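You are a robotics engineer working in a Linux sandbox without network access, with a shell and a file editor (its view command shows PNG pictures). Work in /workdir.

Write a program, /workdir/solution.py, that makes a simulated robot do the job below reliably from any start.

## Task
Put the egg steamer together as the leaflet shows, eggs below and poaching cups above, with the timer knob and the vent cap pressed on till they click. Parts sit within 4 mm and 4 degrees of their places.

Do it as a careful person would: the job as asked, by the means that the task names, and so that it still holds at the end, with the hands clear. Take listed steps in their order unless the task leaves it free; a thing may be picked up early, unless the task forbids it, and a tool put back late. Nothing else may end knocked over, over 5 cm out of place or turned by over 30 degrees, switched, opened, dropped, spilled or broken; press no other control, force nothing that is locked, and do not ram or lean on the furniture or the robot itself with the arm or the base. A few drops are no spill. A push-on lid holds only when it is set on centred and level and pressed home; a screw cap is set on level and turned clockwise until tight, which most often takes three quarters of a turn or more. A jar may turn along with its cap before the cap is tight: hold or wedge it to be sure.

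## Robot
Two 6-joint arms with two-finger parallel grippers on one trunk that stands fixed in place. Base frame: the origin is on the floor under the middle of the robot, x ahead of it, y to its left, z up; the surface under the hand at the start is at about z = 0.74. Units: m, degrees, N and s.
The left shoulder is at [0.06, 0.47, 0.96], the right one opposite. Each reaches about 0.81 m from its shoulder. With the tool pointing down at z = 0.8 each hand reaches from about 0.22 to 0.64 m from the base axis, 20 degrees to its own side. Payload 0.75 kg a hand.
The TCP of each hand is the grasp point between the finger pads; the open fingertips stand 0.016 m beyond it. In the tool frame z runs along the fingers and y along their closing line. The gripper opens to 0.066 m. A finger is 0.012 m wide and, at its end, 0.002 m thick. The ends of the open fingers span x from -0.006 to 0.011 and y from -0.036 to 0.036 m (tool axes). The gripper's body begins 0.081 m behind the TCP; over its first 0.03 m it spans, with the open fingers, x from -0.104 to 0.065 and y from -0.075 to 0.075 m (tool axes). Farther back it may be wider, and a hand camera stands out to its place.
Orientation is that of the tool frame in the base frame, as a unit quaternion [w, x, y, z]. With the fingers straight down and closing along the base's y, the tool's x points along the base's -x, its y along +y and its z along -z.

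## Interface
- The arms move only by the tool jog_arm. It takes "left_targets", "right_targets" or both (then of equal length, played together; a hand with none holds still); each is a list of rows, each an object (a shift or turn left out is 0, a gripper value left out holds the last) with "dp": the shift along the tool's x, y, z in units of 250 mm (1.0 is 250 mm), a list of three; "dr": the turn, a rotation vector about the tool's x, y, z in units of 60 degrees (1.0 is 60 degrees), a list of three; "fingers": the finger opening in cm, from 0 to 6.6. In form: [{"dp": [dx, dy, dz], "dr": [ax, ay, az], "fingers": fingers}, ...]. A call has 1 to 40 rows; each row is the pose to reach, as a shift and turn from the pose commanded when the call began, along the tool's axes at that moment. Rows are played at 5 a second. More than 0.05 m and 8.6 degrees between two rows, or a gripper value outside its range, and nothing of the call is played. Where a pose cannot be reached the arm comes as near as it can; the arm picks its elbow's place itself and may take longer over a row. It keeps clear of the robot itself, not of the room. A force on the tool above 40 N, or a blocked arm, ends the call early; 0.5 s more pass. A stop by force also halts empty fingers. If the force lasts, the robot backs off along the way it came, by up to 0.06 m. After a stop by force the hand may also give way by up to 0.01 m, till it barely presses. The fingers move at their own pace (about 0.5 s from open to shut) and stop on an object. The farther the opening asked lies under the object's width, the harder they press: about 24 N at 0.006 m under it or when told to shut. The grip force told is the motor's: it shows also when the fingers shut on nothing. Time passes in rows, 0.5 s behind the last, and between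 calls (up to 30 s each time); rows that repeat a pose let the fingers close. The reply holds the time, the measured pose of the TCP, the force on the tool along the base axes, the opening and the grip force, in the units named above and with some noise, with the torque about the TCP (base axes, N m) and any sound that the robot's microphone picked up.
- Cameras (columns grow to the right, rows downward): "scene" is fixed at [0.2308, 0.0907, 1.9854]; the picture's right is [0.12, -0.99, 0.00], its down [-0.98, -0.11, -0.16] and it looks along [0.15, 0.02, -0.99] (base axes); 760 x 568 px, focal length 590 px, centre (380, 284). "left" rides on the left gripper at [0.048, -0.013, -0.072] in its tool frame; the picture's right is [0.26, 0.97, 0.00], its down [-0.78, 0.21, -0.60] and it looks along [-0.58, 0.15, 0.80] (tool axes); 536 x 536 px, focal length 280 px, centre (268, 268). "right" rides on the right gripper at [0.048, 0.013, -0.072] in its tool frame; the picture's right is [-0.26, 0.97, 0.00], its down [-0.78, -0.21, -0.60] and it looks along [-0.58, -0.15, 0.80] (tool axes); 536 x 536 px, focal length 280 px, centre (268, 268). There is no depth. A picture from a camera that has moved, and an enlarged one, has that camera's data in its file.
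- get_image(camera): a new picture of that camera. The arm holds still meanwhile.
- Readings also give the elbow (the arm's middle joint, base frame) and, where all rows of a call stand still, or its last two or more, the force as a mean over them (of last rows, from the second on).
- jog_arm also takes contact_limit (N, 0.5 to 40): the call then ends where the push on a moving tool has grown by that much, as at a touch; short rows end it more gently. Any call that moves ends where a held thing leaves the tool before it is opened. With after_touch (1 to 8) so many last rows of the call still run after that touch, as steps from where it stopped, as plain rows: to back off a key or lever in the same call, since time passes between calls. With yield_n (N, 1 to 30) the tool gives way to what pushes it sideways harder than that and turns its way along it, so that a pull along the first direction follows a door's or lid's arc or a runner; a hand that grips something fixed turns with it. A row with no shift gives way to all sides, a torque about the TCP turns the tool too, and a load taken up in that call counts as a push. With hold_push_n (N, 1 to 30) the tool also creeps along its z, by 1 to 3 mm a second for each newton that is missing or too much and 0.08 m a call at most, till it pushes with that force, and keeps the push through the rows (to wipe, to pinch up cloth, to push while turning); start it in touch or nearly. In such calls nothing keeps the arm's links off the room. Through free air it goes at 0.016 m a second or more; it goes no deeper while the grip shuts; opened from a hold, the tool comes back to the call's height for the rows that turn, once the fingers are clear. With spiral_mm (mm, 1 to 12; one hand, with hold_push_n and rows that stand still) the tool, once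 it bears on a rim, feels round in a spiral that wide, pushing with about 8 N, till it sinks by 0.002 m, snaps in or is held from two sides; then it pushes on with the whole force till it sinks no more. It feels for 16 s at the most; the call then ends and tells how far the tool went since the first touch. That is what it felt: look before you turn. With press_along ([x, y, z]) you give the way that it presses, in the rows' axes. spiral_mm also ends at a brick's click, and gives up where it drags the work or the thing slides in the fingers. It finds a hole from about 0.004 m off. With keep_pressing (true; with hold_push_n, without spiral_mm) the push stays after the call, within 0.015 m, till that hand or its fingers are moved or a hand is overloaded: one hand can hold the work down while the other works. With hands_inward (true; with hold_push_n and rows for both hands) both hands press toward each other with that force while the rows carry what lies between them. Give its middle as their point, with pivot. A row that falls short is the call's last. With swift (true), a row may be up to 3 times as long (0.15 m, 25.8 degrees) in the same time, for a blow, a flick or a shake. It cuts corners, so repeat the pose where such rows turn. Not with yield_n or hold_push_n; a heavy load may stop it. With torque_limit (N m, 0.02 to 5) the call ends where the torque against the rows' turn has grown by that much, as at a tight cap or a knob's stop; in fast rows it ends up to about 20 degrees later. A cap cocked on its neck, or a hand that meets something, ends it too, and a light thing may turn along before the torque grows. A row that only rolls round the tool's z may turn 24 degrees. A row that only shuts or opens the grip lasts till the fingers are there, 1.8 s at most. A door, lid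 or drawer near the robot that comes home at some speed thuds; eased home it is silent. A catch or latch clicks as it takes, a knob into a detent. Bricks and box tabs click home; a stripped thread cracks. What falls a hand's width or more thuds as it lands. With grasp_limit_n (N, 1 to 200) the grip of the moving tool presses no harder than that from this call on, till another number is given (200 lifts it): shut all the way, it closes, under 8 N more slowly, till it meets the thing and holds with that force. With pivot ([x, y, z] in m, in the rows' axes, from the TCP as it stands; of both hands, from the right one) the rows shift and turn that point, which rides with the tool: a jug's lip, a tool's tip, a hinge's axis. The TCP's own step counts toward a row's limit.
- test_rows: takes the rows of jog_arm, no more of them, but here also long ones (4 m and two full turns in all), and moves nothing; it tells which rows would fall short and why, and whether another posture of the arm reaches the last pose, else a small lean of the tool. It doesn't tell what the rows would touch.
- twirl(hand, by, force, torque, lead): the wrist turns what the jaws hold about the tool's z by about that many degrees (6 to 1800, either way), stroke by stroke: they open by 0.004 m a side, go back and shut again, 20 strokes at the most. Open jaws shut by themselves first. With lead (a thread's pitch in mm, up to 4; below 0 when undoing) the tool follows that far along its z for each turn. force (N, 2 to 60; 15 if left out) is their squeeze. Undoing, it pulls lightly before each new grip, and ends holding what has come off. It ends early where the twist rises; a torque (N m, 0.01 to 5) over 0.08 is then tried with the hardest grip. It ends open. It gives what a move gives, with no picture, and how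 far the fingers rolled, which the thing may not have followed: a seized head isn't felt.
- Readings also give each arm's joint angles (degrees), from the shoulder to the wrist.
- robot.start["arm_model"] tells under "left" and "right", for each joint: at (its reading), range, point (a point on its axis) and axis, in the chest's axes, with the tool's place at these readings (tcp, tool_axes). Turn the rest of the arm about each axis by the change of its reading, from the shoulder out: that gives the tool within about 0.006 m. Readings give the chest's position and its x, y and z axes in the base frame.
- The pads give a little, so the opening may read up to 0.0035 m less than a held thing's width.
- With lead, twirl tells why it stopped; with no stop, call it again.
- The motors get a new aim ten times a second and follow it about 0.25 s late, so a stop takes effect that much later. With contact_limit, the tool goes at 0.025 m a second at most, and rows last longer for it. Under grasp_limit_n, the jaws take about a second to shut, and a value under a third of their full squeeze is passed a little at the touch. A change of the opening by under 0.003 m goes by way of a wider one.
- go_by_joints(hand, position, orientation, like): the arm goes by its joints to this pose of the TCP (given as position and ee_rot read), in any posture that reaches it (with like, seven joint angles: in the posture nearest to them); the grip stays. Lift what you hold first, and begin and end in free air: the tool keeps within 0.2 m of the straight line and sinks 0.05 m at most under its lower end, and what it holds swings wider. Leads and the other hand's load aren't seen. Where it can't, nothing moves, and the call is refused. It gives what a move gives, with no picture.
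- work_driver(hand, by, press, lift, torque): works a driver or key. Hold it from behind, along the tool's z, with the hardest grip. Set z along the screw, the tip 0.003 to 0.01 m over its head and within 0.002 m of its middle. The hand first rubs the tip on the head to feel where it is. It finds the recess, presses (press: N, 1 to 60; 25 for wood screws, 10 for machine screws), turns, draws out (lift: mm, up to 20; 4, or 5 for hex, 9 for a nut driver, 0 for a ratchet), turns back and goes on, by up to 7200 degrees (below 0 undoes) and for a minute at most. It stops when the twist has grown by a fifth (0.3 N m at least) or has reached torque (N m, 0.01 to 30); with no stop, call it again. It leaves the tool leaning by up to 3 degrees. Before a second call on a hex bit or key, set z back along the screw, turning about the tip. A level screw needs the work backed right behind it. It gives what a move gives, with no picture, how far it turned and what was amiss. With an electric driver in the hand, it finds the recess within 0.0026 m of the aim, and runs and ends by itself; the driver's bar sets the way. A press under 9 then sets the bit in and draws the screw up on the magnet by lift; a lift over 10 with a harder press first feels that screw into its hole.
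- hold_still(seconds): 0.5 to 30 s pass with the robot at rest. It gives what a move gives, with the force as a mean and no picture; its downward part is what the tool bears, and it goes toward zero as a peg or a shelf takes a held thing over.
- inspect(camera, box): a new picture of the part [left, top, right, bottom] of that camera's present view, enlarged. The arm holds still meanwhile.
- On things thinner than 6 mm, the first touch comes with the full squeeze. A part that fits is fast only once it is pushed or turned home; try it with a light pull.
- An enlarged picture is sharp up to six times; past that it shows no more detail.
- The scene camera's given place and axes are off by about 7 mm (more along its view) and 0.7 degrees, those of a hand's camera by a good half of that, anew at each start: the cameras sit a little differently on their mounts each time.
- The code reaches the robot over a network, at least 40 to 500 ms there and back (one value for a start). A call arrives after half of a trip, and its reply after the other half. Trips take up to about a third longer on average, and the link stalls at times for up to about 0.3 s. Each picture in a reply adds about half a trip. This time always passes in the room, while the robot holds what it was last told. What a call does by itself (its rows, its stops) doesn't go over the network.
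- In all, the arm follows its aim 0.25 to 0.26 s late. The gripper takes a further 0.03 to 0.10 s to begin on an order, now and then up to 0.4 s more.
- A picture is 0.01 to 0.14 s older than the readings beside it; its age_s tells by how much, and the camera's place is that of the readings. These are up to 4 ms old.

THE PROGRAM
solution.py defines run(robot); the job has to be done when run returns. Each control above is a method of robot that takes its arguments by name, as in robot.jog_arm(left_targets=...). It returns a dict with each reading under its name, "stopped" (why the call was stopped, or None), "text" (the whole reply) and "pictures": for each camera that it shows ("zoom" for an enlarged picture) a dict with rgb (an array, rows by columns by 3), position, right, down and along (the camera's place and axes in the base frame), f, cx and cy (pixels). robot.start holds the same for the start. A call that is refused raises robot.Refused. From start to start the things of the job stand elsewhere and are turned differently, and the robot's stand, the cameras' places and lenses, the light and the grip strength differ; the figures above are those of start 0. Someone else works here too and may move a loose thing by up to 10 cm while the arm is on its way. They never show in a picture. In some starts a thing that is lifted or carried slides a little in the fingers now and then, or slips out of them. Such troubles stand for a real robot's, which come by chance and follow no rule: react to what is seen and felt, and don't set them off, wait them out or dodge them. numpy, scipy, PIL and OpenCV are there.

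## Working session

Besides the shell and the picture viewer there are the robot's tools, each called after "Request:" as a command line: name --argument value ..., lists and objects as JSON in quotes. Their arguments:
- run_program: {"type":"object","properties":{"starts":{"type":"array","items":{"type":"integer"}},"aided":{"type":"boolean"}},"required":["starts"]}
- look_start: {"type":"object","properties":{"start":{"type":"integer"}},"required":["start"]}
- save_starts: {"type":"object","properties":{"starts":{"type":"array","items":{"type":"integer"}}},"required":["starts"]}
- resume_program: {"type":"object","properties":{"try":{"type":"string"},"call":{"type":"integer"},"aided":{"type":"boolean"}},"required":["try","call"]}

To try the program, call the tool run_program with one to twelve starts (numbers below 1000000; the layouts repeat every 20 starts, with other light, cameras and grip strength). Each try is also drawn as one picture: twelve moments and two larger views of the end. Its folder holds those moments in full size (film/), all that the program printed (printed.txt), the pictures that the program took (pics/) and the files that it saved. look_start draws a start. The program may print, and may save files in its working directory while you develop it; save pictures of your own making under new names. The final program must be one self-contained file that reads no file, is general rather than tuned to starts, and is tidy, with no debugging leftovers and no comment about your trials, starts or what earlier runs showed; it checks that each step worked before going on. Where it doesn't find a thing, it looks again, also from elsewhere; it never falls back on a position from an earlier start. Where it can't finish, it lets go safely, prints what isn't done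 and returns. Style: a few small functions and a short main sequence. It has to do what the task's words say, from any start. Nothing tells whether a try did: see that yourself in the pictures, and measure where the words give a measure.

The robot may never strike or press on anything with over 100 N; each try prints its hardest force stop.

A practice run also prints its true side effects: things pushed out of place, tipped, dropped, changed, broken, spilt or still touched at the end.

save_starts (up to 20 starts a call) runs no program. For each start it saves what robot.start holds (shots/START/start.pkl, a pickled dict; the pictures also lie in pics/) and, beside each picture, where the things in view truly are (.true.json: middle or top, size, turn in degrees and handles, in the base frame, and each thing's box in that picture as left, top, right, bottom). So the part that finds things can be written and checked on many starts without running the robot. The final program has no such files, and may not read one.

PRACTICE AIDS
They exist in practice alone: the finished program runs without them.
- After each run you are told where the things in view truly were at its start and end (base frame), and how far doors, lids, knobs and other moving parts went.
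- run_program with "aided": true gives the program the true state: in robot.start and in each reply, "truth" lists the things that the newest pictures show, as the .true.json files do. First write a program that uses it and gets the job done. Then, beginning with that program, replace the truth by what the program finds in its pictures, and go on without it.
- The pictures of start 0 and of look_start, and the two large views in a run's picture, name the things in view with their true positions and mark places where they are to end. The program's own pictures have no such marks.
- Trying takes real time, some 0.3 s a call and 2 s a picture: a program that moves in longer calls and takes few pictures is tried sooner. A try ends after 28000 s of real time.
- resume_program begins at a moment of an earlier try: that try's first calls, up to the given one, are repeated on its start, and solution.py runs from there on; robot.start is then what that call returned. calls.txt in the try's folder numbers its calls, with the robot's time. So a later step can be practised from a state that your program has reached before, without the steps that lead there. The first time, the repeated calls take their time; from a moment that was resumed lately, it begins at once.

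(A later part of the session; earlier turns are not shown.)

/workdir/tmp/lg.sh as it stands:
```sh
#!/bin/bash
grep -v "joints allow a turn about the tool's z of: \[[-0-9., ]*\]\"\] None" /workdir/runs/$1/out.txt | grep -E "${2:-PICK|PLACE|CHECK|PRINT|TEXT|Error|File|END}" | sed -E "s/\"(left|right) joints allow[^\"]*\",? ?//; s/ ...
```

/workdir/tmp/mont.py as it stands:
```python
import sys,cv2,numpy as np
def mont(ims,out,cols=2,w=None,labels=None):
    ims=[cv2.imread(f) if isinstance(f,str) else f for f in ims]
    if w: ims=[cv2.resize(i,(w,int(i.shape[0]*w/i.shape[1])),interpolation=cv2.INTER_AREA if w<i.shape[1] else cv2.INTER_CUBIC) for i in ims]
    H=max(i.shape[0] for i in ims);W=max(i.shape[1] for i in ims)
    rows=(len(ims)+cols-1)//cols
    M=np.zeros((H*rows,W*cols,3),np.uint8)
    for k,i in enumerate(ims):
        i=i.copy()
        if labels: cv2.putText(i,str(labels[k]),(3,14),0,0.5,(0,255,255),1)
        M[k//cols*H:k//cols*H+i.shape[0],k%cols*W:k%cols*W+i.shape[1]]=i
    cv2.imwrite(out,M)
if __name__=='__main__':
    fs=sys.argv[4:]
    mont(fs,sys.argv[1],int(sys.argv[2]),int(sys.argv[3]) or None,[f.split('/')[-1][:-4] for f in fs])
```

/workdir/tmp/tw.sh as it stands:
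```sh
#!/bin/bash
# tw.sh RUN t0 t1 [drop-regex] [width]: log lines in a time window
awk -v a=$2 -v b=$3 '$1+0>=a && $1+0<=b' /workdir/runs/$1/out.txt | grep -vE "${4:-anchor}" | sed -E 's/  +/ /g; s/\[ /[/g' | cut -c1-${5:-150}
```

```bash
cd /workdir/tmp; cat e1.py; python3 e1.py 024_start78 | cut -c1-160 | tail -30; cd ..; tmp/lg.sh 024_start78 'CHECK egg|STEP' 140
```

```text
from runlog import *
for name in sys.argv[1:]:
    R=Run(name);H={}
    for e in R.V.values():
        if e['camera']!='scene' or not e['truth']: continue
        for t in e['truth']:
            if t['name']=='brown egg' and abs(t['centre'][2]-.8143)<.0016:
                key=next((k for k in H if norm(np.array(k)-t['centre'][:2])<.012),tuple(t['centre'][:2]));h=H.setdefault(key,[])
                if not h or h[-1][1]!=t.get('tilt'): h.append((round(e['t']),t.get('tilt')))
                last=e['t']
    print(name,round(last))
    for k,h in H.items(): print('  ',k,' '.join('%d:%s'%x for x in h))
024_start78 2045
   (0.63, 0.081) 753:1
   (0.595, 0.033) 823:1 1280:2
   (0.538, 0.051) 900:3 982:1
   (0.596, 0.128) 1063:1 1866:2
   (0.541, 0.109) 1197:7 1280:2 1347:3 1866:4 2012:5
 470.5 STEP knob pics 108
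 532.6 STEP beaker pics 120
 638.5 STEP rack rack [0.3 -0.6] -0.4 pics 140
 753.2 CHECK egg True [1.4]
 823.1 CHECK egg True [1.3 2.2]
 900.4 CHECK egg False [4.4 1.9 2.3]
 982.0 CHECK egg True [2.7 0.7 1.6]
1063.0 CHECK egg True [2.5 2.6 0.9 1.7]
1118.1 CHECK egg True [2.5 2.9 0.9 2. ]
1197.1 CHECK egg False [9.1 2.7 2.2 1.2 1.5]
1279.8 CHECK egg True [2.8 2.7 2.5 1. 1.9]
1279.8 STEP egg rack [1.6 -0.3] -0.4 pics 258
1347.0 STEP ring rack [1.6 -0.3] -0.4 ring [0.5 -0. ] 0.0 pics 270
1429.2 STEP tier tier [0.4 1. ] 0.0 rack [1.6 -0.4] -0.4 ring [0.3 0.3] -0.0 pics 285
1726.0 STEP cup tier [0.5 1.1] 0.0 rack [1.6 -0.3] -0.4 ring [0.3 0.4] -0.0 pics 336
1865.6 STEP lid tier [-1. -0.8] 0.2 rack [1.6 -0.3] -0.4 lid [0.9 1.4] 0.0 ring [0.3 0.4] -0.0 pics 359
2044.8 STEP cap tier [-1.1 -0.7] 0.2 rack [1.6 -0.3] -0.4 lid [0.5 1.7] -0.0 ring [0.3 0.4] -0.0 pics 387
```

```bash
cd /workdir; grep -H "TEXT.*\(left the tool\|thud\)" runs/*/out.txt | cut -c1-150; grep -H "has slipped\|has shifted" runs/*/out.txt | cut -c1-150; sed -n '800,804p;828,832p' runs/024_start73/calls.txt | cut -c1-300; cat dev/e_arm.py
```

```text
runs/013_start24/out.txt: 479.9    TEXT 277 jog_arm ["left joints allow a turn about the tool's z of: [160.0, -180.0]", 'stopped in row 1 (left hand):
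runs/018_start22/out.txt: 768.3    TEXT 450 jog_arm ['heard: thud', 'stopped in row 10 (right hand): the held thing left the tool; the commanded pose 
runs/018_start22/out.txt:1950.5    TEXT 1089 jog_arm ['stopped in row 9 (right hand): the held thing left the tool; the commanded pose is now the meas
runs/018_start25/out.txt: 560.7    TEXT 312 jog_arm ['stopped in row 9 (left hand): the held thing left the tool; the commanded pose is now the measur
runs/019_start21/out.txt: 338.6    TEXT 168 jog_arm ['heard: thud, thud'] None
runs/019_start22/out.txt:1697.4    TEXT 937 jog_arm ['heard: thud'] None
runs/019_start36/out.txt: 281.9    TEXT 145 jog_arm ['heard: thud', 'stopped in row 30 (right hand): the held thing left the tool; the commanded pose 
runs/022_start51/out.txt:1436.4    TEXT 809 jog_arm ['stopped in row 8 (right hand): the held thing left the tool; the commanded pose is now the measu
runs/022_start53/out.txt: 505.6    TEXT 253 jog_arm ['stopped in row 6 (left hand): the held thing left the tool; the commanded pose is now the measur
runs/022_start53/out.txt: 540.6    TEXT 269 jog_arm ['stopped in row 9 (left hand): the held thing left the tool; the commanded pose is now the measur
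runs/024_start73/out.txt:1678.5    TEXT 802 jog_arm ['stopped in row 10 (left hand): the held thing left the tool; the commanded pose is now the measu
runs/024_start73/out.txt:1727.8    TEXT 830 jog_arm ['heard: thud, thud', 'stopped in row 10 (left hand): the held thing left the tool; the commanded 
runs/019_start22/out.txt:1278.0 PRINT Setback: the egg has slipped
runs/020_start31/out.txt: 601.4 RESULT S0 L29 off[ 0.5 -0.7] the egg has slipped
800 1673.3 s jog_arm
801 1675.4 s jog_arm
802 1678.5 s jog_arm
803 1679.8 s jog_arm
804 1680.8 s go_by_joints
828 1722.7 s jog_arm
829 1724.8 s jog_arm
830 1727.8 s jog_arm
831 1728.8 s jog_arm
832 1729.8 s go_by_joints
# ---------------------------------------------------------------- the arms

UPPER_ARM, FOREARM, HAND = np.array([60.0, 0, 300]), 300.0, 199.7
JOINT_AXES = (2, 1, 1, 2, 1, 2)
LINK_WEIGHTS = ((1, 7.7, (20, 0, 240)), (2, 3.1, (0, 0, 105)), (3, 4.0, (0, 0, -49)), (4, 1.1, (0, 0, 47)),
                (5, 6.9, (-10, 0, -105)))
GIVE = np.array([0.3, 0.17, 0.107, 0.5, 0.5, 0.5])  # degrees per N m
FRICTION = np.array([0.26, 0.17, 0.5, 0.18, 0.15, 0.33])  # degrees of command that do not move a joint
LOAD_FRICTION = np.array([0, 0.073, 0, 0, 0, 0])
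OPEN = 66
# Sigmas of an arm's errors: joint zeros, pose of its foot, pose of its camera, bending under weight.
ERROR_SPREAD = np.array([2, 1, 1, 3, 3, 3, 12, 12, 3, 0.2, 0.2, 0.01, 4, 4, 4, 0.5, 0.5, 0.5, 0.03, 0.05, 0.3, 0.3])


class Setback(Exception):
    """A step did not go as planned."""


class Arm:
    """One arm: its kinematics, its calibration, and moves that make up for sag and friction."""

    def __init__(self, robot, side):
        self.robot, self.side = robot, side
        model = robot.start["arm_model"][side]
        self.foot = shift(1000 * (np.array(robot.start["chest position"]) + model["point"][1]))
        self.outward = np.sign(self.foot[1, 3])
        self.signs = np.array([-self.outward, 1, 1, -self.outward, 1, -self.outward])
        self.errors = np.zeros(len(ERROR_SPREAD))
        self.command = None
        self.load = self.grasp = self.other = None
        self.work = None  # the part that the hand last went for; a click is put down to it
        self.read(robot.start)
        self.mount = inv(self.links(self.joints)[-1]) @ View(robot.start["pictures"][side]).told

    def links(self, q):
        steps = (self.foot @ rot_z(q[0]), rot_y(q[1]), shift(UPPER_ARM) @ rot_y(q[2]),
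                 shift(0, 0, FOREARM) @ rot_z(q[3]), rot_y(q[4]), rot_z(q[5]) @ shift(0, 0, HAND))
        return list(itertools.accumulate(steps, np.matmul))

    def rates(self, q, point=(0, 0, 0)):
        """Shift and turn of a point of the hand for one degree of each joint."""
        links = np.array(self.links(q))
        axes = links[np.arange(6), :3, JOINT_AXES]
        return np.c_[np.radians(np.cross(axes, apply(links[-1], point) - links[:, :3, 3])), axes].T

    def weight_torques(self, q):
        links = np.array(self.links(q))
        axes = links[np.arange(6), :3, JOINT_AXES]
        torques = np.zeros(6)
        for link, weight, centre in LINK_WEIGHTS:
            lever = apply(links[link], centre) - links[:, :3, 3]
            torques[:link + 1] += weight * (lever[:, 0] * axes[:, 1] - lever[:, 1] * axes[:, 0])[:link + 1] / 1000
        return torques

    def deviation(self, q, errors):
        return errors[:6] + np.r_[0, errors[18:], 0] * self.weight_torques(q)

    def stand(self, errors):
        return self.foot @ from_twist(errors[6:12])

    def tool(self, q=None, errors=None):
        """The true pose of the tool at these joint readings."""
        q, errors = self.joints if q is None else q, self.errors if errors is None else errors
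        return self.stand(errors) @ inv(self.foot) @ self.links(q + self.deviation(q, errors))[-1]

    def lens(self, errors=None):
        """The camera's pose in the tool frame."""
        return self.mount @ from_twist((self.errors if errors is None else errors)[12:18])

    def postures(self, poses):
        """Joint readings for many tool poses, bending aside; the elbow is NaN out of reach."""
        poses = inv(self.stand(self.errors)) @ poses
        wrist = poses[..., :3, 3] - HAND * poses[..., :3, 2]
        out, upper, crook = np.hypot(wrist[..., 0], wrist[..., 1]), norm(UPPER_ARM), np.arctan2(*UPPER_ARM[::2])
        cosine = (out ** 2 + wrist[..., 2] ** 2 - upper ** 2 - FOREARM ** 2) / (2 * upper * FOREARM)
        bend = np.arccos(np.clip(cosine, -1, 1))
        lean = np.arctan2(out, wrist[..., 2]) - np.arctan2(FOREARM * np.sin(bend), upper + FOREARM * np.cos(bend))
        waist, pitch = np.arctan2(wrist[..., 1], wrist[..., 0]), lean + bend
        ahead, left = polar(1, np.degrees(waist)), polar(1, np.degrees(waist) + 90)
        sine, cos = np.sin(pitch)[..., None], np.cos(pitch)[..., None]
        hand = np.stack([ahead * cos - UP * sine, left, ahead * sine + UP * cos], -2) @ poses[..., :3, :3]
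        return np.degrees(np.stack([
            waist, lean - crook, np.where(cosine > 1, np.nan, bend + crook),
            np.arctan2(hand[..., 1, 2], hand[..., 0, 2]), np.arccos(np.clip(hand[..., 2, 2], -1, 1)),
            np.arctan2(hand[..., 2, 1], -hand[..., 2, 0])], -1)) - self.errors[:6]

    def posture(self, pose):
        q = self.postures(pose)
        if not within_limits(q, 0):
            raise Setback("a pose is out of reach")
        return q + self.errors[:6] - self.deviation(q, self.errors)

    def read(self, reply):
        """Takes a reply's readings; the pose sharpens the rounded joint angles."""
        q = np.delete(reply[self.side + "_joint angles"], 2) * self.signs
        told = shift(1000 * np.array(reply[self.side + "_position"]))
        told[:3, :3] = Rotation.from_quat(np.roll(reply[self.side + "_ee_rot"], -1)).as_matrix()
        own = self.links(q)[-1]
        weights = np.repeat([0.25, 0.75], 3)
        miss = weights * np.r_[(told - own)[:3, 3], to_twist(told @ inv(own))[3:]]
        rates = weights[:, None] * self.rates(q)
        self.joints = q + np.linalg.solve(rates.T @ rates + np.eye(6), rates.T @ miss)
        self.opening = 1000 * reply[self.side + "_gripper_width"]
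        self.reply = reply

    def call(self, control, **arguments):
        try:
            reply = control(**arguments)
        except self.robot.Refused as refusal:
            raise Setback(str(refusal)) from refusal
        self.read(reply)
        self.other.read(reply)
        if self.work and self.work.kind in PUSH_ON and re.search("heard:.*(snap|click)", reply["text"]):
            self.work.clicked = self.work.seated = True
        if self.load:
            self.load.pose = self.tool() @ self.grasp
        if reply["stopped"]:
            self.command = None
            raise Setback(reply["stopped"])

    def go_by_joints(self, q):
        """A move through free air that also makes the commanded pose known."""
        pose = self.links(q + self.lead(q, 0))[-1]
        self.call(self.robot.go_by_joints, hand=self.side, position=(pose[:3, 3] / 1000).tolist(),
                  orientation=np.roll(Rotation.from_matrix(pose[:3, :3]).as_quat(), 1).tolist(),
                  like=np.insert(q * self.signs, 2, 0).tolist())
        self.command = pose

    def commanded(self):
        """The commanded pose; after a stop it can only be guessed."""
        return self.links(self.joints + self.lead(self.joints, 0))[-1] if self.command is None else self.command

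    def send(self, poses, opening=None, **options):
        """Plays commanded poses as rows."""
        track = [self.commanded()]
        for pose in poses:
            count = int(span(track[-1], pose, 49, 8.5)) + 1
            track += [between(track[-1], pose, (k + 1) / count) for k in range(count)]
        for first in range(0, len(track) - 1, 40):
            twists = [to_twist(inv(track[first]) @ pose).round(6) for pose in track[first + 1:first + 41]]
            rows = [{"dp": (t[:3] / 250).tolist(), "dr": (t[3:] / 60).tolist()} for t in twists]
            if opening is not None:
                rows[0]["fingers"] = float(np.clip(opening, 0, OPEN)) / 10
            self.call(self.robot.jog_arm, **{self.side + "_targets": rows}, **options)
            self.command = None if self.command is None else track[first + len(rows)]

    def ease(self, poses, opening=None, **options):
        """Plays rows that give way to a hard push; they also land more exactly than plain ones."""
        self.send(poses, opening, yield_n=30, **options)

    def lead(self, q, way):
        """How far the command has to lie ahead of joints that move this way (-1, 0 or 1 each)."""
        torques = self.weight_torques(q)
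        return way * (FRICTION + LOAD_FRICTION * np.abs(torques)) - GIVE * torques

    def commands(self, path):
        """The commanded poses that take the joints through these postures."""
        poses, last, way = [], self.joints, np.zeros(6)
        for q in path:
            moving = np.abs(q - last) > 0.02
            way = np.where(moving, np.sign(q - last), way)
            last = np.where(moving, q, last)
            poses.append(self.links(q + self.lead(q, way))[-1])
        return poses

    def follow(self, path, play, opening=None):
        play(self.commands([*path, path[-1]]), opening)
        if span(self.tool(), self.tool(path[-1]), 22, 5) > 1:
            self.command = None
            raise Setback("the arm did not get where it was sent")

    def sweep(self, start, end, pace=38):
        """Postures from one to another, easing in and out."""
        poses = [self.links(q)[-1] for q in np.linspace(start, end, 6)]
        count = int(1.57 * 5 * max(span(a, b, pace, 8.2) for a, b in zip(poses, poses[1:]))) + 1
        return [start + (end - start) * share for share in eased(count)]

    def straight(self, pose, pace):
        """Postures along a straight line, easing in and out."""
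        start = self.tool()
        count = int(1.5 * span(start, pose, pace, 6)) + 1
        return [self.posture(between(start, pose, share)) for share in eased(count)]

    def glide(self, pose, pace):
        self.follow(self.straight(pose, pace), self.ease)

    def run_in(self, pose):
        """A way down to a pose that takes up each joint's slack: its first posture and its commands."""
        goal = self.posture(pose)
        elbow = 1 if goal[2] > self.posture(shift(0, 0, 1) @ pose)[2] else -1
        way = np.array([1, 1, elbow, -1, -1, 1])
        back = self.rates(goal, (0, 0, -HAND))[:3] @ (way * [-0.25, 0.2 * elbow - 0.8, -0.8, 0, 0, 0])
        last = self.links(goal + self.lead(goal, way))[-1]
        return (self.posture(shift(back) @ pose) - way * [0, 0.1, 0.1, 0.7, 0.9, 0.7],
                [shift(back * share) @ last for share in (1, 0.5, 0.15, 0, 0)])

    def land(self, pose, point, tolerance, opening=None):
        """Comes down until a point of the hand is where it would be at this tool pose, ready to sink on."""
        for attempt, gain in enumerate((0.85, 0.6, 0.5, 0.5, 0)):
            first, poses = self.run_in(pose)
            self.ease(self.commands(self.straight(self.tool(first), 12)) + poses, opening)
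            miss = apply(self.tool(), point) - apply(pose, point)
            if norm(miss * [1, 1, 0.15]) < tolerance * (1 + 0.2 * attempt ** 2):
                return
            if norm(miss * [1, 1, 0.6]) > 6:
                break
            self.command = shift(gain * miss * [1, 1, 0.7]) @ self.commanded()
        raise Setback("the hand does not settle")

    def push(self, offset, pace=4):
        """Shifts the command without turning it."""
        start = self.commanded()
        count = int(norm(offset) / pace) + 1
        self.ease([shift(offset * min((k + 1) / count, 1)) @ start for k in range(count + 1)])

    def sink_to(self, pose):
        self.push(UP * (pose - self.tool())[2, 3])

    def sinking_drift(self):
        """How far the hand strays aside as it sinks after a landing."""
        return apply(rot_z(self.joints[0]), [0.15, 0.27, 0])

    def touch_down(self, pose):
        """Sinks gently until the tool is at the pose's height or is borne."""
        self.sink_to(shift(0, 0, 2) @ pose)
        lag = 0
        for _ in range(4):
            if (self.tool() - pose)[2, 3] > 0.1 and lag < 2.5:
                self.sink_to(shift(0, 0, -0.8) @ pose)
                lag += (self.tool() - pose)[2, 3] + 0.8

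    def shove(self, pose):
        """Works the tool toward a nearby pose against friction, by moving the command on by what is missing."""
        for _ in range(7):
            missing = span(self.tool(), pose, 0.9, 0.6)
            if missing > 1:
                start, end = self.commanded(), pose @ inv(self.tool()) @ self.commanded()
                self.ease([between(start, end, share) for share in eased(int(missing / 3) + 1)] + [end])

    def give(self, force, point):
        """How far the command has to shift for a blocked point of the hand to push with this force."""
        rates = self.rates(self.joints, point)[:3]
        return rates @ (GIVE * np.degrees(rates.T @ force) / 1000)

    def grip(self, opening, **options):
        self.ease([self.commanded()] * 2, opening, **options)

    def squeezes(self):
        return self.opening > 0.4 and self.reply[self.side + "_finger_force"] > 5

    def bodies(self):
        """The arm's (shape, pose) pairs."""
        links = self.stand(self.errors) @ inv(self.foot) @ self.links(self.joints + self.errors[:6])
        return [(hand_shape(round(self.opening)), self.tool()), (LINK_SHAPE, links[2]),
                (LINK_SHAPE, links[1] @ swing(UP, UPPER_ARM))]


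def span(a, b, length, angle):
    """The step between two poses in units of a length or an angle, whichever counts more."""
    step = to_twist(inv(a) @ b)
    return max(norm(step[:3]) / length, norm(step[3:]) / angle)


def within_limits(q, margin=1.0):
    low = np.array([-100, -60, 17, -150, 4, -173]) + margin * np.array([0, 0, 7, 50, 8, 8])
    high = np.array([100, 70.3, 162, 150, 124, 173]) - margin * np.array([0, 1.5, 8, 50, 8, 8])
    camera_clear = (q[..., 4] < 108 - 8 * margin) | (np.abs(q[..., 5]) < 130 - 8 * margin)
    return ((q > low) & (q < high)).all(-1) & camera_clear
```

```bash
cd /workdir/tmp; cat e11.py; python3 e11.py 022; python3 e11.py 024; python3 e1.py 024_start{61,64,65,67,68,69,70,76} | cut -c1-120
```

```text
# estimated egg tilt at the last check against the true one at the end
from runlog import *
rows=[]
for d in sorted(glob.glob('/workdir/runs/%s_start*'%sys.argv[1])):
    R=Run(d.split('/')[-1]);e=R.V[max(R.V)];b=R.state(e)
    if not e['truth'] or not of_kind(b.things,'tier')[0].seated: continue
    for g in of_kind(b.things,'egg'):
        t=min((t for t in e['truth'] if t['name']=='brown egg'),key=lambda t:norm(np.array(t['centre'])*1000-g.middle))
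        rows.append((tilt(g.pose),t.get('tilt',0)))
rows=np.array(sorted(rows))
for lo in np.arange(0,3.2,.4): print('%.1f'%lo,rows[(rows[:,0]>=lo)&(rows[:,0]<lo+.4),1].astype(int))
0.0 [0 0 2 0 1]
0.4 [2 1 1 0]
0.8 [1 0 1 1 1 1 1 0 1 2 1 2]
1.2 [1 1 1 3 1 1 1 1]
1.6 [1 1 2 2 2 1 3 1 3 0 2 1]
2.0 [2 2 2 2 3 1 2 2 1]
2.4 [3 3 1 4]
2.8 [3]
0.0 [1 1 1 1 0]
0.4 [1 0 0 1 0 1 1 2 1 1 1 0 1 1 2 0 1 1]
0.8 [1 1 0 2 1 1 1 0 1 1 1 0 1 1 1 1 0]
1.2 [2 1 0 1 1 1 1 1 1 1 1]
1.6 [5 2 1 2 2 2 0 2]
2.0 [2]
2.4 []
2.8 []
024_start61 2240
   (0.631, 0.08) 699:2 936:7 1094:1 1248:2
   (0.597, 0.031) 775:11 936:2 993:3 1248:1
   (0.596, 0.127) 1165:1
   (0.54, 0.05) 1327:1
   (0.539, 0.109) 1479:3 1549:1 2208:2
024_start64 1449
   (0.622, -0.018) 534:1
   (0.585, 0.029) 597:0
   (0.59, -0.066) 659:1 755:0 939:1
   (0.53, 0.009) 726:3 789:0
   (0.533, -0.051) 908:6 965:0
024_start65 1376
   (0.631, 0.08) 517:1 578:2
   (0.596, 0.032) 578:1
   (0.54, 0.05) 642:1
   (0.597, 0.127) 697:1
   (0.54, 0.109) 816:1
024_start67 2283
   (0.63, -0.023) 706:6 868:1 1146:2
   (0.595, 0.026) 927:2 993:0 1355:4 1440:1
   (0.595, -0.068) 1070:2 1323:1 1355:5 1498:3 1567:0
   (0.54, 0.009) 1146:2 1214:1
   (0.54, -0.05) 1285:8 1355:5 1641:2
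024_start68 1555
   (0.63, 0.08) 580:3 645:0
   (0.596, 0.033) 720:0
   (0.594, 0.129) 797:1
   (0.539, 0.052) 871:0 985:1
   (0.54, 0.11) 985:1 1467:2
024_start69 1497
   (0.63, -0.021) 577:0
   (0.596, -0.068) 638:0 839:1
   (0.596, 0.027) 698:0
   (0.541, 0.008) 839:1
   (0.541, -0.051) 915:1
024_start70 1340
   (0.551, 0.005) 554:1
   (0.526, -0.048) 619:1
   (0.509, 0.046) 673:1
   (0.457, 0.018) 728:1 800:2
   (0.466, -0.04) 800:8 850:2
024_start76 1636
   (0.629, -0.02) 526:1
   (0.595, 0.027) 587:0
   (0.594, -0.068) 651:1
   (0.539, 0.01) 774:1 1008:0
   (0.537, -0.049) 888:3 952:0
```

```bash
cd /workdir/tmp; cat e2.py; python3 e2.py 024 egg | cut -c1-170 | head -75
```

```text
import sys,re,glob
kind=sys.argv[2]
for f in sorted(glob.glob(f'../runs/{sys.argv[1]}_start*/out.txt')):
    L=[re.sub(r'\[ +','[',re.sub(' +',' ',l.strip())) for l in open(f)];cur=None
    for i,l in enumerate(L):
        if f'PLACE {kind} seat' in l: cur=dict(t=l.split()[0],lean=re.search(r'lean (\d+)',l)[1],s=[],aim='',q='',rel='',mis=[])
        elif 'PLACE' in l: cur=None
        elif cur:
            if 'aim miss' in l: cur['aim']=l.split('miss ')[1]
            if ' land ' in l: cur['q']=l.split(' q ')[1].replace('.','')
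            if 'sunk' in l: cur['s'].append(re.search(r'sunk (\[.*?\])',l)[1])
            if ' down ' in l: cur['rel']=l.split('down ')[1]
            if 'grip' in l: cur['g']=l.split()[2]
            if 'misfit' in l: cur['mis'].append(l.split('misfit ')[1])
            if 'Setback' in l or 'CHECK' in l:
                if cur['s']: print(f[-10:-8],cur['t'].split('.')[0],'L',cur['lean'],*([cur['q'],cur['aim']] if len(sys.argv)>3 else []),cur['s'][0],len(cur['s']),cur['s'][-1],'R',cur['rel'],'g',cur.get('g'),'=>',l.split(kind)[-1][:28])
                cur=None
60 607 L 31 [0.4 -0.4 1.9] 2 [0.5 -0.3 -0.4] R [0.5 -0.3 -1.2] [0. 0.4 -0. ] g 60 =>  True [2.3]
60 690 L 48 [-0.5 0.2 -1.6] 3 [-0.1 0.1 -0. ] R [-0.1 0.1 -0.8] [-0.1 0.3 -0.3] g 51 =>  False [3.5 5.1]
60 781 L 51 [-0.1 -0.3 -0.7] 2 [0.8 -0. 0.6] R [0.8 -0. -0.2] [0.2 -0. -0.1] g 48 =>  False [4.3 0.3]
60 855 L 27 [1.1 -1.3 3.4] 2 [1.5 -1.3 -0.5] R [1.5 -1.3 -1.3] [0.6 -0.2 -0.1] g 45 =>  False [5.9 18.2]
60 997 L 33 [-0.1 -0.1 0.2] 2 [-0.3 -0. 0.7] R [-0.3 -0. -0.1] [-0.3 0.1 -0.3] g 60 =>  False [13.2]
60 1077 L 48 [0.3 -0.4 1.3] 4 [0.9 -0.6 0.8] R [0.9 -0.6 -0. ] [-0.1 0. -0.2] g 60 =>  True [3.8]
60 1147 L 27 [1.2 -1.2 5.2] 2 [1.2 -0.8 0.2] R [1.2 -0.8 -0.6] [0.2 -0.1 -0.1] g 45 => 1183.7 PRINT Setback: the ar
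60 1312 L 41 [-0.1 0.5 0.7] 2 [-0.2 0.7 0.3] R [-0.2 0.7 -0.5] [0.6 0.4 -0. ] g 60 =>  False [7.3]
60 1484 L 30 [0.6 -0.8 1.3] 2 [0.3 -0.4 -0. ] R [0.3 -0.4 -0.8] [-0.2 0.7 -0.1] g 60 =>  True [1.3]
60 1553 L 27 [-1. 0.2 -2.9] 1 [-1. 0.2 -2.9] R [-1. 0.2 -0.9] [0.4 0.4 0. ] g 48 =>  True [2. 2.]
60 1678 L 48 [-0.3 -0.1 -1.6] 2 [-0.1 0.1 0.3] R [-0.1 0.1 -0.5] [0.6 0.5 0.1] g 54 =>  True [1.8 0.5 2.4]
60 1804 L 15 [0. -0.5 0.3] 2 [0.3 -0.6 0.3] R [0.3 -0.6 -0.5] [0.1 0.2 -0.1] g 60 =>  True [0.8 0.4 2. 1.3]
60 1925 L 6 [0.2 0.3 1.3] 3 [0.2 0.2 0.4] R [0.2 0.2 -0.4] [0.1 -0. 0.1] g 54 =>  False [1.9 0.5 2.1 0.4 12.4
60 2002 L 9 [-0.9 -0. 0.3] 2 [-0.3 -0.4 0.9] R [-0.3 -0.4 0.1] [0. -0.1 -0.1] g 48 =>  False [1.8 0.6 2.1 0.2 11.6
60 2083 L 15 [-0.4 -0.2 0.4] 2 [-0.3 -0.1 0.3] R [-0.3 -0.1 -0.5] [-0.2 0.6 -0.1] g 51 =>  True [2.1 0.4 1.9 0.2 3.6]
60 2331 L 30 [0.2 0.1 -0. ] 3 [0.1 0.3 0.4] R [0.1 0.3 -0.4] [0.3 0.4 -0.1] g 45 =>  False [3.4 4. 5.1]
60 2512 L 30 [-0. -0.1 -0.7] 3 [0.6 -0.3 -0.5] R [0.6 -0.3 -1.3] [0.1 0.4 -0.1] g 45 =>  False [16. 0.9]
60 2657 L 48 [1.1 -1.1 3.4] 2 [1. -0.8 0.5] R [1. -0.8 -0.3] [-0.3 -0.3 -0.4] g 51 =>  False [1.2 12.3]
60 2757 L 48 [0.2 -0.1 0.6] 2 [0.4 -0.2 0.8] R [0.4 -0.2 0. ] [0.2 0.6 -0.1] g 48 =>  True [0.9 1.5]
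60 2821 L 30 [-0.1 -0.3 1. ] 2 [0.1 -0.3 0.7] R [0.1 -0.3 -0.1] [0.6 0. -0.1] g 54 =>  True [3.7 1.2 1.5]
60 2895 L 15 [-0.7 -0. -0.9] 2 [-0.1 0.2 0.8] R [-0.1 0.2 0. ] [0.5 -0.7 -0.1] g 57 =>  False [3.6 5.5 1.5 2.3]
60 2965 L 14 [-0.2 -0. 0.1] 3 [-0.1 -0.1 0.4] R [-0.1 -0.1 -0.4] [0.1 0.1 0.2] g 45 =>  False [17.1 32.4 4.3 15.6]
60 3130 L 27 [1. 0.1 2.1] 2 [1.3 -0.2 -0.1] R [1.3 -0.2 -0.9] [0. 0.5 0. ] g 48 =>  True [3.9]
60 3365 L 30 [0.4 -0.4 0.7] 2 [0.4 -0.3 0.8] R [0.4 -0.3 0. ] [0.3 0.4 -0.3] g 60 =>  False [12.]
60 3460 L 32 [-0.2 -0.3 -0.5] 3 [-0. -0.3 0.6] R [-0. -0.3 -0.2] [0.2 0.2 -0.3] g 57 =>  False [15.3]
60 3634 L 33 [0. 0.4 -1.6] 3 [0.2 0.5 0.8] R [0.2 0.5 -0. ] [0.3 0.8 -0.3] g 60 =>  True [0.5]
60 3718 L 27 [0.6 -0. 2.2] 2 [0.8 -0.5 0.1] R [0.8 -0.5 -0.7] [0.2 0.3 -0. ] g 48 =>  True [0.8 2.1]
60 3783 L 18 [-0.3 -0.3 0.9] 2 [0. 0.1 0.4] R [0. 0.1 -0.4] [-0.2 -0.2 -0. ] g 57 =>  True [0.9 0.9 1.4]
60 3845 L 20 [0.6 -1.3 1.4] 2 [1.2 -0.9 0. ] R [1.2 -0.9 -0.8] [0.1 0.2 -0.7] g 60 =>  True [0.9 0.4 1. 1.5]
60 3918 L 6 [0.7 0. 1.3] 3 [0.7 -0.2 1.2] R [0.7 -0.2 0.4] [-0. 0.4 -0. ] g 54 =>  False [1.5 1.1 1.2 2.1 7. ]
60 3980 L 9 [0.5 0.1 -0.2] 2 [0.6 0. 0.4] R [0.6 0. -0.4] [-0.1 0.1 -0. ] g 51 =>  False [1.6 2.1 1.3 2. 5.4]
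60 4053 L 26 [0.2 -0. 0.6] 2 [0.2 0.1 0.3] R [0.2 0.1 -0.5] [0.2 0.3 0. ] g 48 =>  True [0.8 1.9 1.8 1.5 1.7]
60 4153 L 9 [-0.3 0.2 0.4] 2 [-0.2 -0. 0.4] R [-0.2 -0. -0.4] [0.4 0.2 -0. ] g 60 =>  False [0.7 1.5 1. 3. 4.8]
60 4221 L 9 [0.2 -0.5 0.3] 2 [-0.1 0.1 -0.9] R [-0.1 0.1 -1.7] [-0.1 0. -0. ] g 48 =>  False [1.3 2.5 0.8 3.4 5.1]
60 4306 L 30 [-0.5 0.4 -0.7] 2 [-0.2 0.2 0.7] R [-0.2 0.2 -0.1] [-0. 0.7 -0.3] g 51 =>  True [1.6 3.1 0.9 2.3 1.4]
61 631 L 36 [0.4 0.5 0.2] 2 [0.1 0.9 -0.4] R [0.1 0.9 -1.2] [0.4 0.6 0. ] g 60 =>  True [2.]
61 733 L 48 [0. 0.2 1.3] 2 [0.7 0.8 2.5] R [0.7 0.8 1.7] [0.6 -0.7 -0.1] g 57 =>  False [1.3 18.7]
61 896 L 30 [0. 0.2 1. ] 2 [0.1 0.4 0.4] R [0.1 0.4 -0.4] [-0.1 -0.3 0.1] g 45 =>  False [9.9 2.7]
61 1057 L 60 [-0.3 0.2 -0. ] 2 [0. 0.4 0.8] R [0. 0.4 -0. ] [0. 0.2 -0.1] g 48 =>  True [1.5 3.6]
61 1118 L 48 [-1.1 0.2 -0.9] 3 [-0.6 0.1 0.3] R [-0.6 0.1 -0.5] [0.3 0.1 0.2] g 60 =>  False [1.3 1.3 4.1]
61 1200 L 48 [-0.8 -0.1 -1.1] 3 [-0.7 0.6 0.7] R [-0.7 0.6 -0.1] [-0. -0.1 0. ] g 57 =>  True [1.2 1. 0.4]
61 1281 L 63 [-0.9 -0.2 1.2] 3 [-0.6 -0.4 0.2] R [-0.6 -0.4 -0.6] [0.5 -1.2 -0. ] g 57 =>  True [1.4 1.7 1.2 0.4]
61 1423 L 30 [0.5 0.3 -1.1] 2 [0.4 0.3 0.8] R [0.4 0.3 -0. ] [0.9 -0. 0.4] g 51 =>  False [1.7 1.5 1.1 3.8 0.4]
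61 1512 L 5 [-0.2 0.2 -0.1] 2 [-0. 0.2 0.7] R [-0. 0.2 -0.1] [0.4 0.2 0. ] g 48 =>  True [1.5 1.4 1. 1.5 0.5]
64 494 L 51 [0.6 -0.3 1.2] 2 [0.5 -0.1 -0.2] R [0.5 -0.1 -1. ] [-0.4 -0.3 0. ] g 60 =>  True [1.9]
64 560 L 33 [0.5 0.6 1.5] 2 [0.9 0.3 0.8] R [0.9 0.3 -0. ] [-1. 0.5 0.1] g 54 =>  True [1.2 1.8]
64 625 L 27 [-0. 0.2 0. ] 2 [0.1 0.3 0.6] R [0.1 0.3 -0.2] [-0.1 0.1 -0. ] g 57 =>  True [1.9 1.5 1.5]
64 680 L 30 [-0.7 -0.2 -1.2] 3 [-0.5 0.1 0.1] R [-0.5 0.1 -0.7] [-0.3 -0.6 0. ] g 54 =>  False [5.8 1.8 1.1 1.8]
64 751 L 23 [-0.3 -0. 1.8] 2 [0.1 -0. 0.6] R [0.1 -0. -0.2] [0.3 -0.2 -0.1] g 60 =>  True [1.3 1.6 1.6 1.7]
64 869 L 48 [0.5 0.6 0.9] 3 [1.2 1. 1.6] R [1.2 1. 0.8] [0. -0. -0.5] g 51 =>  False [2.5 1.5 1.4 1.3 11.6
64 935 L 18 [-0.6 -1.1 -1.4] 4 [-0.5 -0.2 0.5] R [-0.5 -0.2 -0.3] [-0.5 -0. 0. ] g 51 =>  True [1.3 1.6 1.3 1.4 1.8]
65 475 L 33 [0.6 -0.2 1. ] 2 [0.6 -0.1 0.6] R [0.6 -0.1 -0.2] [0.9 0.3 -0.2] g 60 =>  True [1.9]
65 541 L 48 [-0.2 -0.5 -1.1] 2 [-0.4 -0.5 0.2] R [-0.4 -0.5 -0.6] [-0.2 0.2 -0. ] g 54 =>  True [2.3 0.6]
65 600 L 54 [-0.6 -0.7 0.7] 2 [0.5 -0.8 0.5] R [0.5 -0.8 -0.3] [0.1 0.6 -0.2] g 54 =>  True [2.5 0.5 2.1]
65 664 L 60 [-0.1 -0.1 0.3] 2 [0.4 -0. 0.7] R [0.4 -0. -0.1] [0. 0.3 -0. ] g 60 =>  True [2.3 2.8 0.5 2.2]
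65 780 L 48 [-0.8 0.7 -0.8] 3 [-0.4 0.6 0.3] R [-0.4 0.6 -0.5] [0. 0.5 0. ] g 51 =>  True [2. 2.7 0.5 2.8 2. ]
67 661 L 54 [0.5 1. -0.1] 2 [0.8 2.1 2.8] R [0.8 2.1 2. ] [0.6 -0.1 -0.2] g 60 =>  False [9.3]
67 829 L 45 [-1. 0.1 -0.5] 2 [-1.2 0.4 -0.2] R [-1.2 0.4 -1. ] [-0.4 -0. 0. ] g 60 =>  True [2.9]
67 894 L 33 [0.5 0. 0.8] 2 [0.6 0.1 0.2] R [0.6 0.1 -0.6] [0.5 0.3 0. ] g 57 =>  False [2.7 4.4]
67 959 L 36 [0.1 0.1 0.7] 2 [0.2 0.2 0.4] R [0.2 0.2 -0.4] [0. -0.3 -0.3] g 51 =>  True [2.6 1.3]
67 1020 L 45 [-0.1 -0.2 0.4] 4 [0.6 0.6 0.8] R [0.6 0.6 0. ] [-0.2 0. -0.3] g 57 =>  True [2.5 1.7 3.5]
67 1097 L 54 [0.7 0.1 1.8] 3 [1.5 -0.7 1.1] R [1.5 -0.7 0.3] [-0.1 -0.8 -0.1] g 54 =>  False [2.9 2.3 3. 4.5]
67 1179 L 24 [0.9 -0.2 1.6] 3 [1.4 -0.6 1.2] R [1.4 -0.6 0.4] [-0. 0.1 0.1] g 51 =>  True [2.8 1.9 2.4 3. ]
67 1240 L 54 [-0.4 -0.1 -0.3] 3 [-0.2 1.2 1.5] R [-0.2 1.2 0.7] [0.1 0.5 0.1] g 51 =>  False [3.7 1.9 2.4 14.1 2.5
67 1318 L 18 [-0.7 0.1 0.3] 2 [-0.2 -0.1 0.5] R [-0.2 -0.1 -0.3] [0.5 -0.3 -0.3] g 48 =>  False [3.4 7.1 8.8 9.1 2.6]
67 1398 L 48 [0.5 -0. 1.1] 3 [0.9 -0.4 1.3] R [0.9 -0.4 0.5] [0. -0.3 -0. ] g 51 =>  True [3.7 2.2 2.3]
67 1467 L 39 [-0. -0.1 -0.5] 2 [0. -0.2 0.1] R [0. -0.2 -0.7] [0.1 0.5 -0.1] g 51 =>  False [3.2 2. 5.3 2. ]
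67 1530 L 39 [-0.5 -0.1 0.3] 2 [-0.5 -0. -0. ] R [-0.5 -0. -0.8] [-0. 0.6 -0. ] g 51 =>  True [3.3 2.7 0.8 2.3]
67 1597 L 24 [0.2 -0.1 -0.1] 2 [0.2 0.1 0.7] R [0.2 0.1 -0.1] [-0.5 0.3 -0.3] g 54 =>  True [3. 1.8 0.7 2.1 2.5]
68 532 L 36 [-0.5 -0.5 0.7] 2 [-0.3 -0.7 0.5] R [-0.3 -0.7 -0.3] [-0. -0.4 -0.1] g 60 =>  False [5.3]
68 615 L 33 [-0.6 -0.3 1.6] 3 [-0.2 -0.4 0.4] R [-0.2 -0.4 -0.4] [0.1 -0.5 -0.3] g 60 =>  True [1.3]
68 677 L 45 [-0.5 -0.1 -0.6] 3 [-0.4 0.4 -0.2] R [-0.4 0.4 -1. ] [-0.3 -0.3 -0.1] g 54 =>  True [0.9 1.4]
68 746 L 18 [-0.2 -0.2 0.6] 2 [-0.2 -0.2 0.6] R [-0.2 -0.2 -0.2] [0. -0. 0.] g 48 =>  True [1.1 0.7 3.2]
68 828 L 66 [-0.7 0.3 0.4] 2 [-0.2 0.2 0.7] R [-0.2 0.2 -0.1] [0.5 0.5 -0. ] g 57 =>  True [1.2 1. 2.9 0.9]
68 943 L 48 [0.8 -0.2 1.5] 3 [1.4 -0.8 0.4] R [1.4 -0.8 -0.4] [-0. 0.4 -0.1] g 51 =>  True [1.6 1.4 2.3 1.4 3.3]
```

```bash
cd /workdir; for w in "997 1043" "1925 1966" "2002 2053" "3365 3409"; do tmp/tw.sh 024_start60 $w 'identify|sunk|PICK' 190 | tail -14; echo; done
```

```text
1009.9 land 4 miss [0.2 -0.1 0.8] q [-31. 58. 48. 15. 41. 156.]
1009.9 anchor base [-0.2 0. 0. ] rack [-2.1 1. 74.6] drift [1.1 0.4 -0.4] [0.3 0. 0.1] [-0.4 -0.3 -0.8]
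1009.9 refit egg True 0.74 [79. 55. 69.] moved [-0.1 -0.3 -0.3 -0.2 0.2 0. ] err [-0.5 0.3 0.2] tilt 0.7/2 [260, 261, 262] d066
1009.9 aim miss [-0.5 -2. 8.5] [-0.1 0.6 0. ]
1020.1 land 4 miss [-0.3 -0.2 0.2] q [-31. 57. 49. 16. 40. 156.]
1020.1 anchor base [0. 0. 0.] rack [-2.1 1. 74.6] drift [1.1 0.3 -0.4] [0.2 0. 0.1] [-0.4 -0.2 -0.8]
1020.1 refit egg True 0.75 [79. 58. 71.] moved [0.1 0. -0. -0.3 0. 0. ] err [0.2 -0.1 -0.1] tilt 0.4/3 [263, 264, 265] d067
1020.1 aim miss [-0.5 -0.5 8.2] [-0.3 0.2 -0. ]
1024.5 down [-0.3 -0. -0.1] [-0.3 0.1 -0.3]
1027.5 grip 60 ->59.6 0.0
1042.5 anchor base [-0.1 0.2 -0. ] rack [-2.1 1.2 74.8] drift [0.2 -0. 0.1] [0.2 0.4 -0.4] [-0.7 -0.2 -0.9]
1042.5 refit egg True 0.75 [82. 70. 71.] moved [-0.1 -0.6 -0.1 5.7 -6. 0. ] err [0.1 0.5 0.1] tilt 8.0/8 [267, 268, 269] d068
1042.5 misfit [1.4 2.5 -0.4] tilt 8.0
1042.5 CHECK egg False [13.2]

1954.3 down [0.2 0.2 -0.4] [0.1 -0. 0.1]
1957.1 grip 54 ->53.9 0.0
1965.3 anchor base [-0.1 -0.4 0. ] rack [0.3 2.2 77.1] drift [0.2 -0.1 0.1] [0.1 0.2 -0.2] [-0.6 0.2 -0.1]
1965.3 refit egg True 0.73 [80. 61. 69.] moved [0. -0.1 0. 0.4 -0.3 0. ] err [-0.4 1. -0.4] tilt 1.2/0 [456, 457, 458] d147
1965.3 misfit [0.5 0.6 -0.3] tilt 1.2
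1965.3 refit egg True 0.74 [80. 77. 62.] moved [0.1 -0. 0. 0.1 -0.1 0. ] err [-0.7 0.1 0.5] tilt 0.0/0 [456, 457, 458] d148
1965.3 misfit [0.1 0.4 -0.3] tilt 0.0
1965.3 refit egg True 0.77 [86. 66. 71.] moved [-0.1 -0. 0. 0.1 -0.1 0. ] err [-0.3 -0.2 0.5] tilt 1.3/0 [456, 457, 458] d149
1965.3 misfit [0.4 0.2 -0.2] tilt 1.3
1965.3 refit egg True 0.76 [89. 66. 69.] moved [0. 0.1 -0. 0.4 0.3 0. ] err [0.6 -0.1 -0.5] tilt 0.3/0 [456, 457, 458] d150
1965.3 misfit [0. 0.2 -0.2] tilt 0.3
1965.3 refit egg True 0.76 [88. 82. 49.] moved [-0.6 0.1 -0.1 -3.2 -6.8 -0.1] err [-0.3 0.3 0.2] tilt 7.5/7 [456, 457, 458] d151
1965.3 misfit [2.7 0. -0.3] tilt 7.5
1965.3 CHECK egg False [1.9 0.5 2.1 0.4 12.4]

2040.6 down [-0.3 -0.4 0.1] [0. -0.1 -0.1]
2043.5 grip 48 ->47.7 0.1
2052.9 anchor base [0.1 -0.4 -0. ] rack [0. 2. 77.] drift [0.3 -0.1 0.1] [-0.3 0.1 -0.4] [-0.8 0.2 -0.2]
2052.9 refit egg True 0.74 [82. 30. 67.] moved [-0.3 0.1 0.1 -0.2 -0.1 -0. ] err [0.3 0.2 -0.4] tilt 1.2/0 [474, 475, 476] d157
2052.9 misfit [0.4 0.4 -0.3] tilt 1.1
2052.9 refit egg True 0.74 [80. 77. 62.] moved [-0.2 0.2 0.2 0.3 -0. 0. ] err [0.1 0.3 0.7] tilt 0.4/0 [474, 475, 476] d158
2052.9 misfit [-0.1 0.4 -0.1] tilt 0.4
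2052.9 refit egg True 0.78 [87. 66. 73.] moved [-0.4 0.2 0.2 -0.1 -0.1 -0. ] err [0.4 -0. 0.7] tilt 1.4/0 [474, 475, 476] d159
2052.9 misfit [0.4 0. -0.1] tilt 1.3
2052.9 refit egg True 0.76 [89. 64. 69.] moved [-0.3 0.3 0. -0.2 0.2 -0. ] err [0.4 0.2 -0.5] tilt 0.1/0 [474, 475, 476] d160
2052.9 misfit [-0.1 0. -0.1] tilt 0.1
2052.9 refit egg True 0.75 [88. 77. 48.] moved [0.5 -0.8 -0.2 7.1 0.6 0. ] err [-0.4 0.1 0.3] tilt 7.0/8 [474, 475, 476] d161
2052.9 misfit [-0.9 2.5 -0.1] tilt 7.0
2052.9 CHECK egg False [1.8 0.6 2.1 0.2 11.6]

3365.6 PLACE egg seat [670. 142. 786.] tilt 0 lean 30 call 1586
3379.6 anchor base [0. 0. -0.] rack [-1.3 -0.4 76.1] drift [0.9 -0. -0.3] [-0. 0. 0.] [-1. 0.3 -0.2]
3379.6 refit egg True 0.74 [84. 0. 66.] moved [-2.8 -2.7 -1.4 -2. 5. -0.1] err [-0.7 -0.3 0.2] tilt 5.7/3 [748, 749, 750] d279
3379.6 aim miss [-6.6 -4.9 15.6] [-1.8 5.4 -0.1]
3386.0 land 2 miss [0.1 -0. 0.4] q [-31. 58. 48. 16. 42. 154.]
3386.0 anchor base [-0.1 -0. 0. ] rack [-1.2 -0.3 76.1] drift [0.7 0.1 -0.3] [0. -0.1 0. ] [-1. 0.3 -0.2]
3386.0 refit egg True 0.76 [84. 51. 69.] moved [0.2 -0.2 -0.1 0.5 0.3 0. ] err [0.3 0.4 0. ] tilt 0.8/3 [751, 752, 753] d280
3386.0 aim miss [-0.2 -0.1 8.3] [0.4 0.6 -0. ]
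3390.7 down [0.4 -0.3 0. ] [0.3 0.4 -0.3]
3393.7 grip 60 ->59.6 0.0
3408.8 anchor base [0. -0.1 -0. ] rack [-1.7 0.2 76.4] drift [0.2 -0.1 0.1] [0.2 0.1 0. ] [-1. 0.3 -0.1]
3408.8 refit egg True 0.74 [83. 69. 69.] moved [-0.5 0.3 0. 4.4 -6. -0.1] err [-0.1 0.6 0.1] tilt 7.2/7 [755, 756, 757] d281
3408.8 misfit [1.1 2.1 -0.3] tilt 7.2
3408.8 CHECK egg False [12.]
```

```bash
cd /workdir; R=runs/024_start60; python3 tmp/mont.py tmp/m.png 1 1300 $R/d067*.jpg $R/d068*.jpg $R/d146*.jpg; tmp/tw.sh 024_start60 1925 1958 'identify|PICK' 190; tmp/tw.sh 024_start60 2002 2044 'identify|PICK' 190;  tmp/lg.sh 024_start60 calibrated 250
```

```text
1925.3 PLACE egg seat [581. 174. 787.] tilt 0 lean 6 call 928
1931.0 anchor base [0.2 0.4 -0. ] rack [0.1 2.3 77.1] drift [-0.1 0.4 -0.2] [-0.3 0.1 -0.1] [-1. 0.3 -0.2]
1931.0 refit egg True 0.71 [80. 55. 54.] moved [-0.4 -0.8 -1.2 1.3 1.5 0. ] err [-0.5 0.3 0.1] tilt 2.2/1 [446, 447, 448] d144
1931.0 aim miss [-1.1 -0.8 17.4] [1.2 1.8 0. ]
1939.7 land 3 miss [-0.2 -0.6 1.3] q [-28. 53. 50. -3. 68. 0.]
1939.7 anchor base [-0. 0. -0.] rack [-0.1 2. 77.2] drift [-0.4 0.5 -0.5] [-0.2 0.1 -0. ] [-1.2 0.3 -0.2]
1939.7 refit egg True 0.74 [80. 0. 59.] moved [0.2 -0.1 0.5 0.2 0.4 0. ] err [-0.4 -0.2 0.6] tilt 0.8/2 [449, 450, 451] d145
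1939.7 aim miss [-0.1 -1. 9.9] [0.4 0.7 0. ]
1948.3 land 3 miss [-0.3 0.2 -0.8] q [-28. 52. 52. -3. 66. 0.]
1948.3 anchor base [-0. -0.1 0. ] rack [-0.1 1.9 77.2] drift [-0.3 0.4 -0.5] [-0.1 0.1 -0. ] [-1.1 0.3 -0.2]
1948.3 refit egg True 0.77 [82. 0. 65.] moved [-0. 0. -0.1 0. -0.1 -0. ] err [-0. -0.2 0.8] tilt 0.3/3 [452, 453, 454] d146
1948.3 aim miss [-0.5 0.1 7.1] [0.2 0.2 0. ]
1952.0 sunk [0.2 0.3 1.3] F [-0.5, -1.0, 0.8]
1953.3 sunk [0. 0.3 0.9] F [-0.3, -0.4, 2.1]
1954.3 sunk [0.2 0.2 0.4] F [0.5, -0.4, 4.0]
1954.3 down [0.2 0.2 -0.4] [0.1 -0. 0.1]
1957.1 grip 54 ->53.9 0.0
2002.4 PLACE egg seat [581. 174. 787.] tilt 0 lean 9 call 968
2016.9 anchor base [-0. 0.2 0. ] rack [-0.1 2. 76.7] drift [-0. 0.3 -0. ] [0. -0.2 -0.1] [-1.2 0.3 -0.3]
2016.9 refit egg True 0.73 [78. 75. 60.] moved [0.2 -0.1 -0.2 -2.2 0.3 0. ] err [-0.4 -0.1 0. ] tilt 2.3/0 [464, 465, 466] d154
2016.9 aim miss [-1.2 -1.4 20.3] [-2.3 0.6 -0. ]
2027.3 land 4 miss [-1. 0.2 -1.8] q [-27. 54. 48. -7. 71. -132.]
2027.3 anchor base [-0.1 0.1 0. ] rack [-0.5 1.9 76.9] drift [-0.2 -0.1 -0. ] [-0.1 0.1 -0. ] [-1.1 0.2 -0.4]
2027.3 refit egg True 0.72 [80. 70. 55.] moved [0.2 0.2 0.1 -0.5 -0.4 0. ] err [-0.4 0.2 -0.1] tilt 0.2/3 [467, 468, 469] d155
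2027.3 aim miss [-0.8 -0.5 6.3] [-0.3 0. 0. ]
2036.0 land 3 miss [-0.1 -0.1 -0.2] q [-27. 55. 47. -6. 72. -133.]
2036.0 anchor base [-0. 0. -0.] rack [-0.5 1.9 76.8] drift [-0. -0.1 -0. ] [-0.2 0.1 -0.1] [-1.1 0.2 -0.4]
2036.0 refit egg True 0.73 [82. 68. 53.] moved [-0.2 0.1 -0.1 -0. -0.1 -0. ] err [-0.1 0.3 0.4] tilt 0.2/3 [470, 471, 472] d156
2036.0 aim miss [-0.5 -0.2 7.7] [0.2 0.1 0. ]
2039.5 sunk [-0.9 -0. 0.3] F [-0.6, -0.3, 0.9]
2040.6 sunk [-0.3 -0.4 0.9] F [-1.2, -0.4, 1.5]
2040.6 down [-0.3 -0.4 0.1] [0. -0.1 -0.1]
2043.5 grip 48 ->47.7 0.1
 123.2 calibrated left [-1.6 -0.3 -0.4 2.5 2.1 -2.4 7.3 1.2 0.4 0.2 0.4 -0. 4.6 2.8 -5.7 -0. 0.1 -0.1 0. 0. 0.1 0. ]
 205.0 calibrated right [-0.9 0.1 0.5 0.4 1.1 0.3 -7.6 2.9 0.4 0. -0.3 -0. 4. -2.5 0.8 0.1 0.2 0.1 0. -0. -0.1 -0.1]
```

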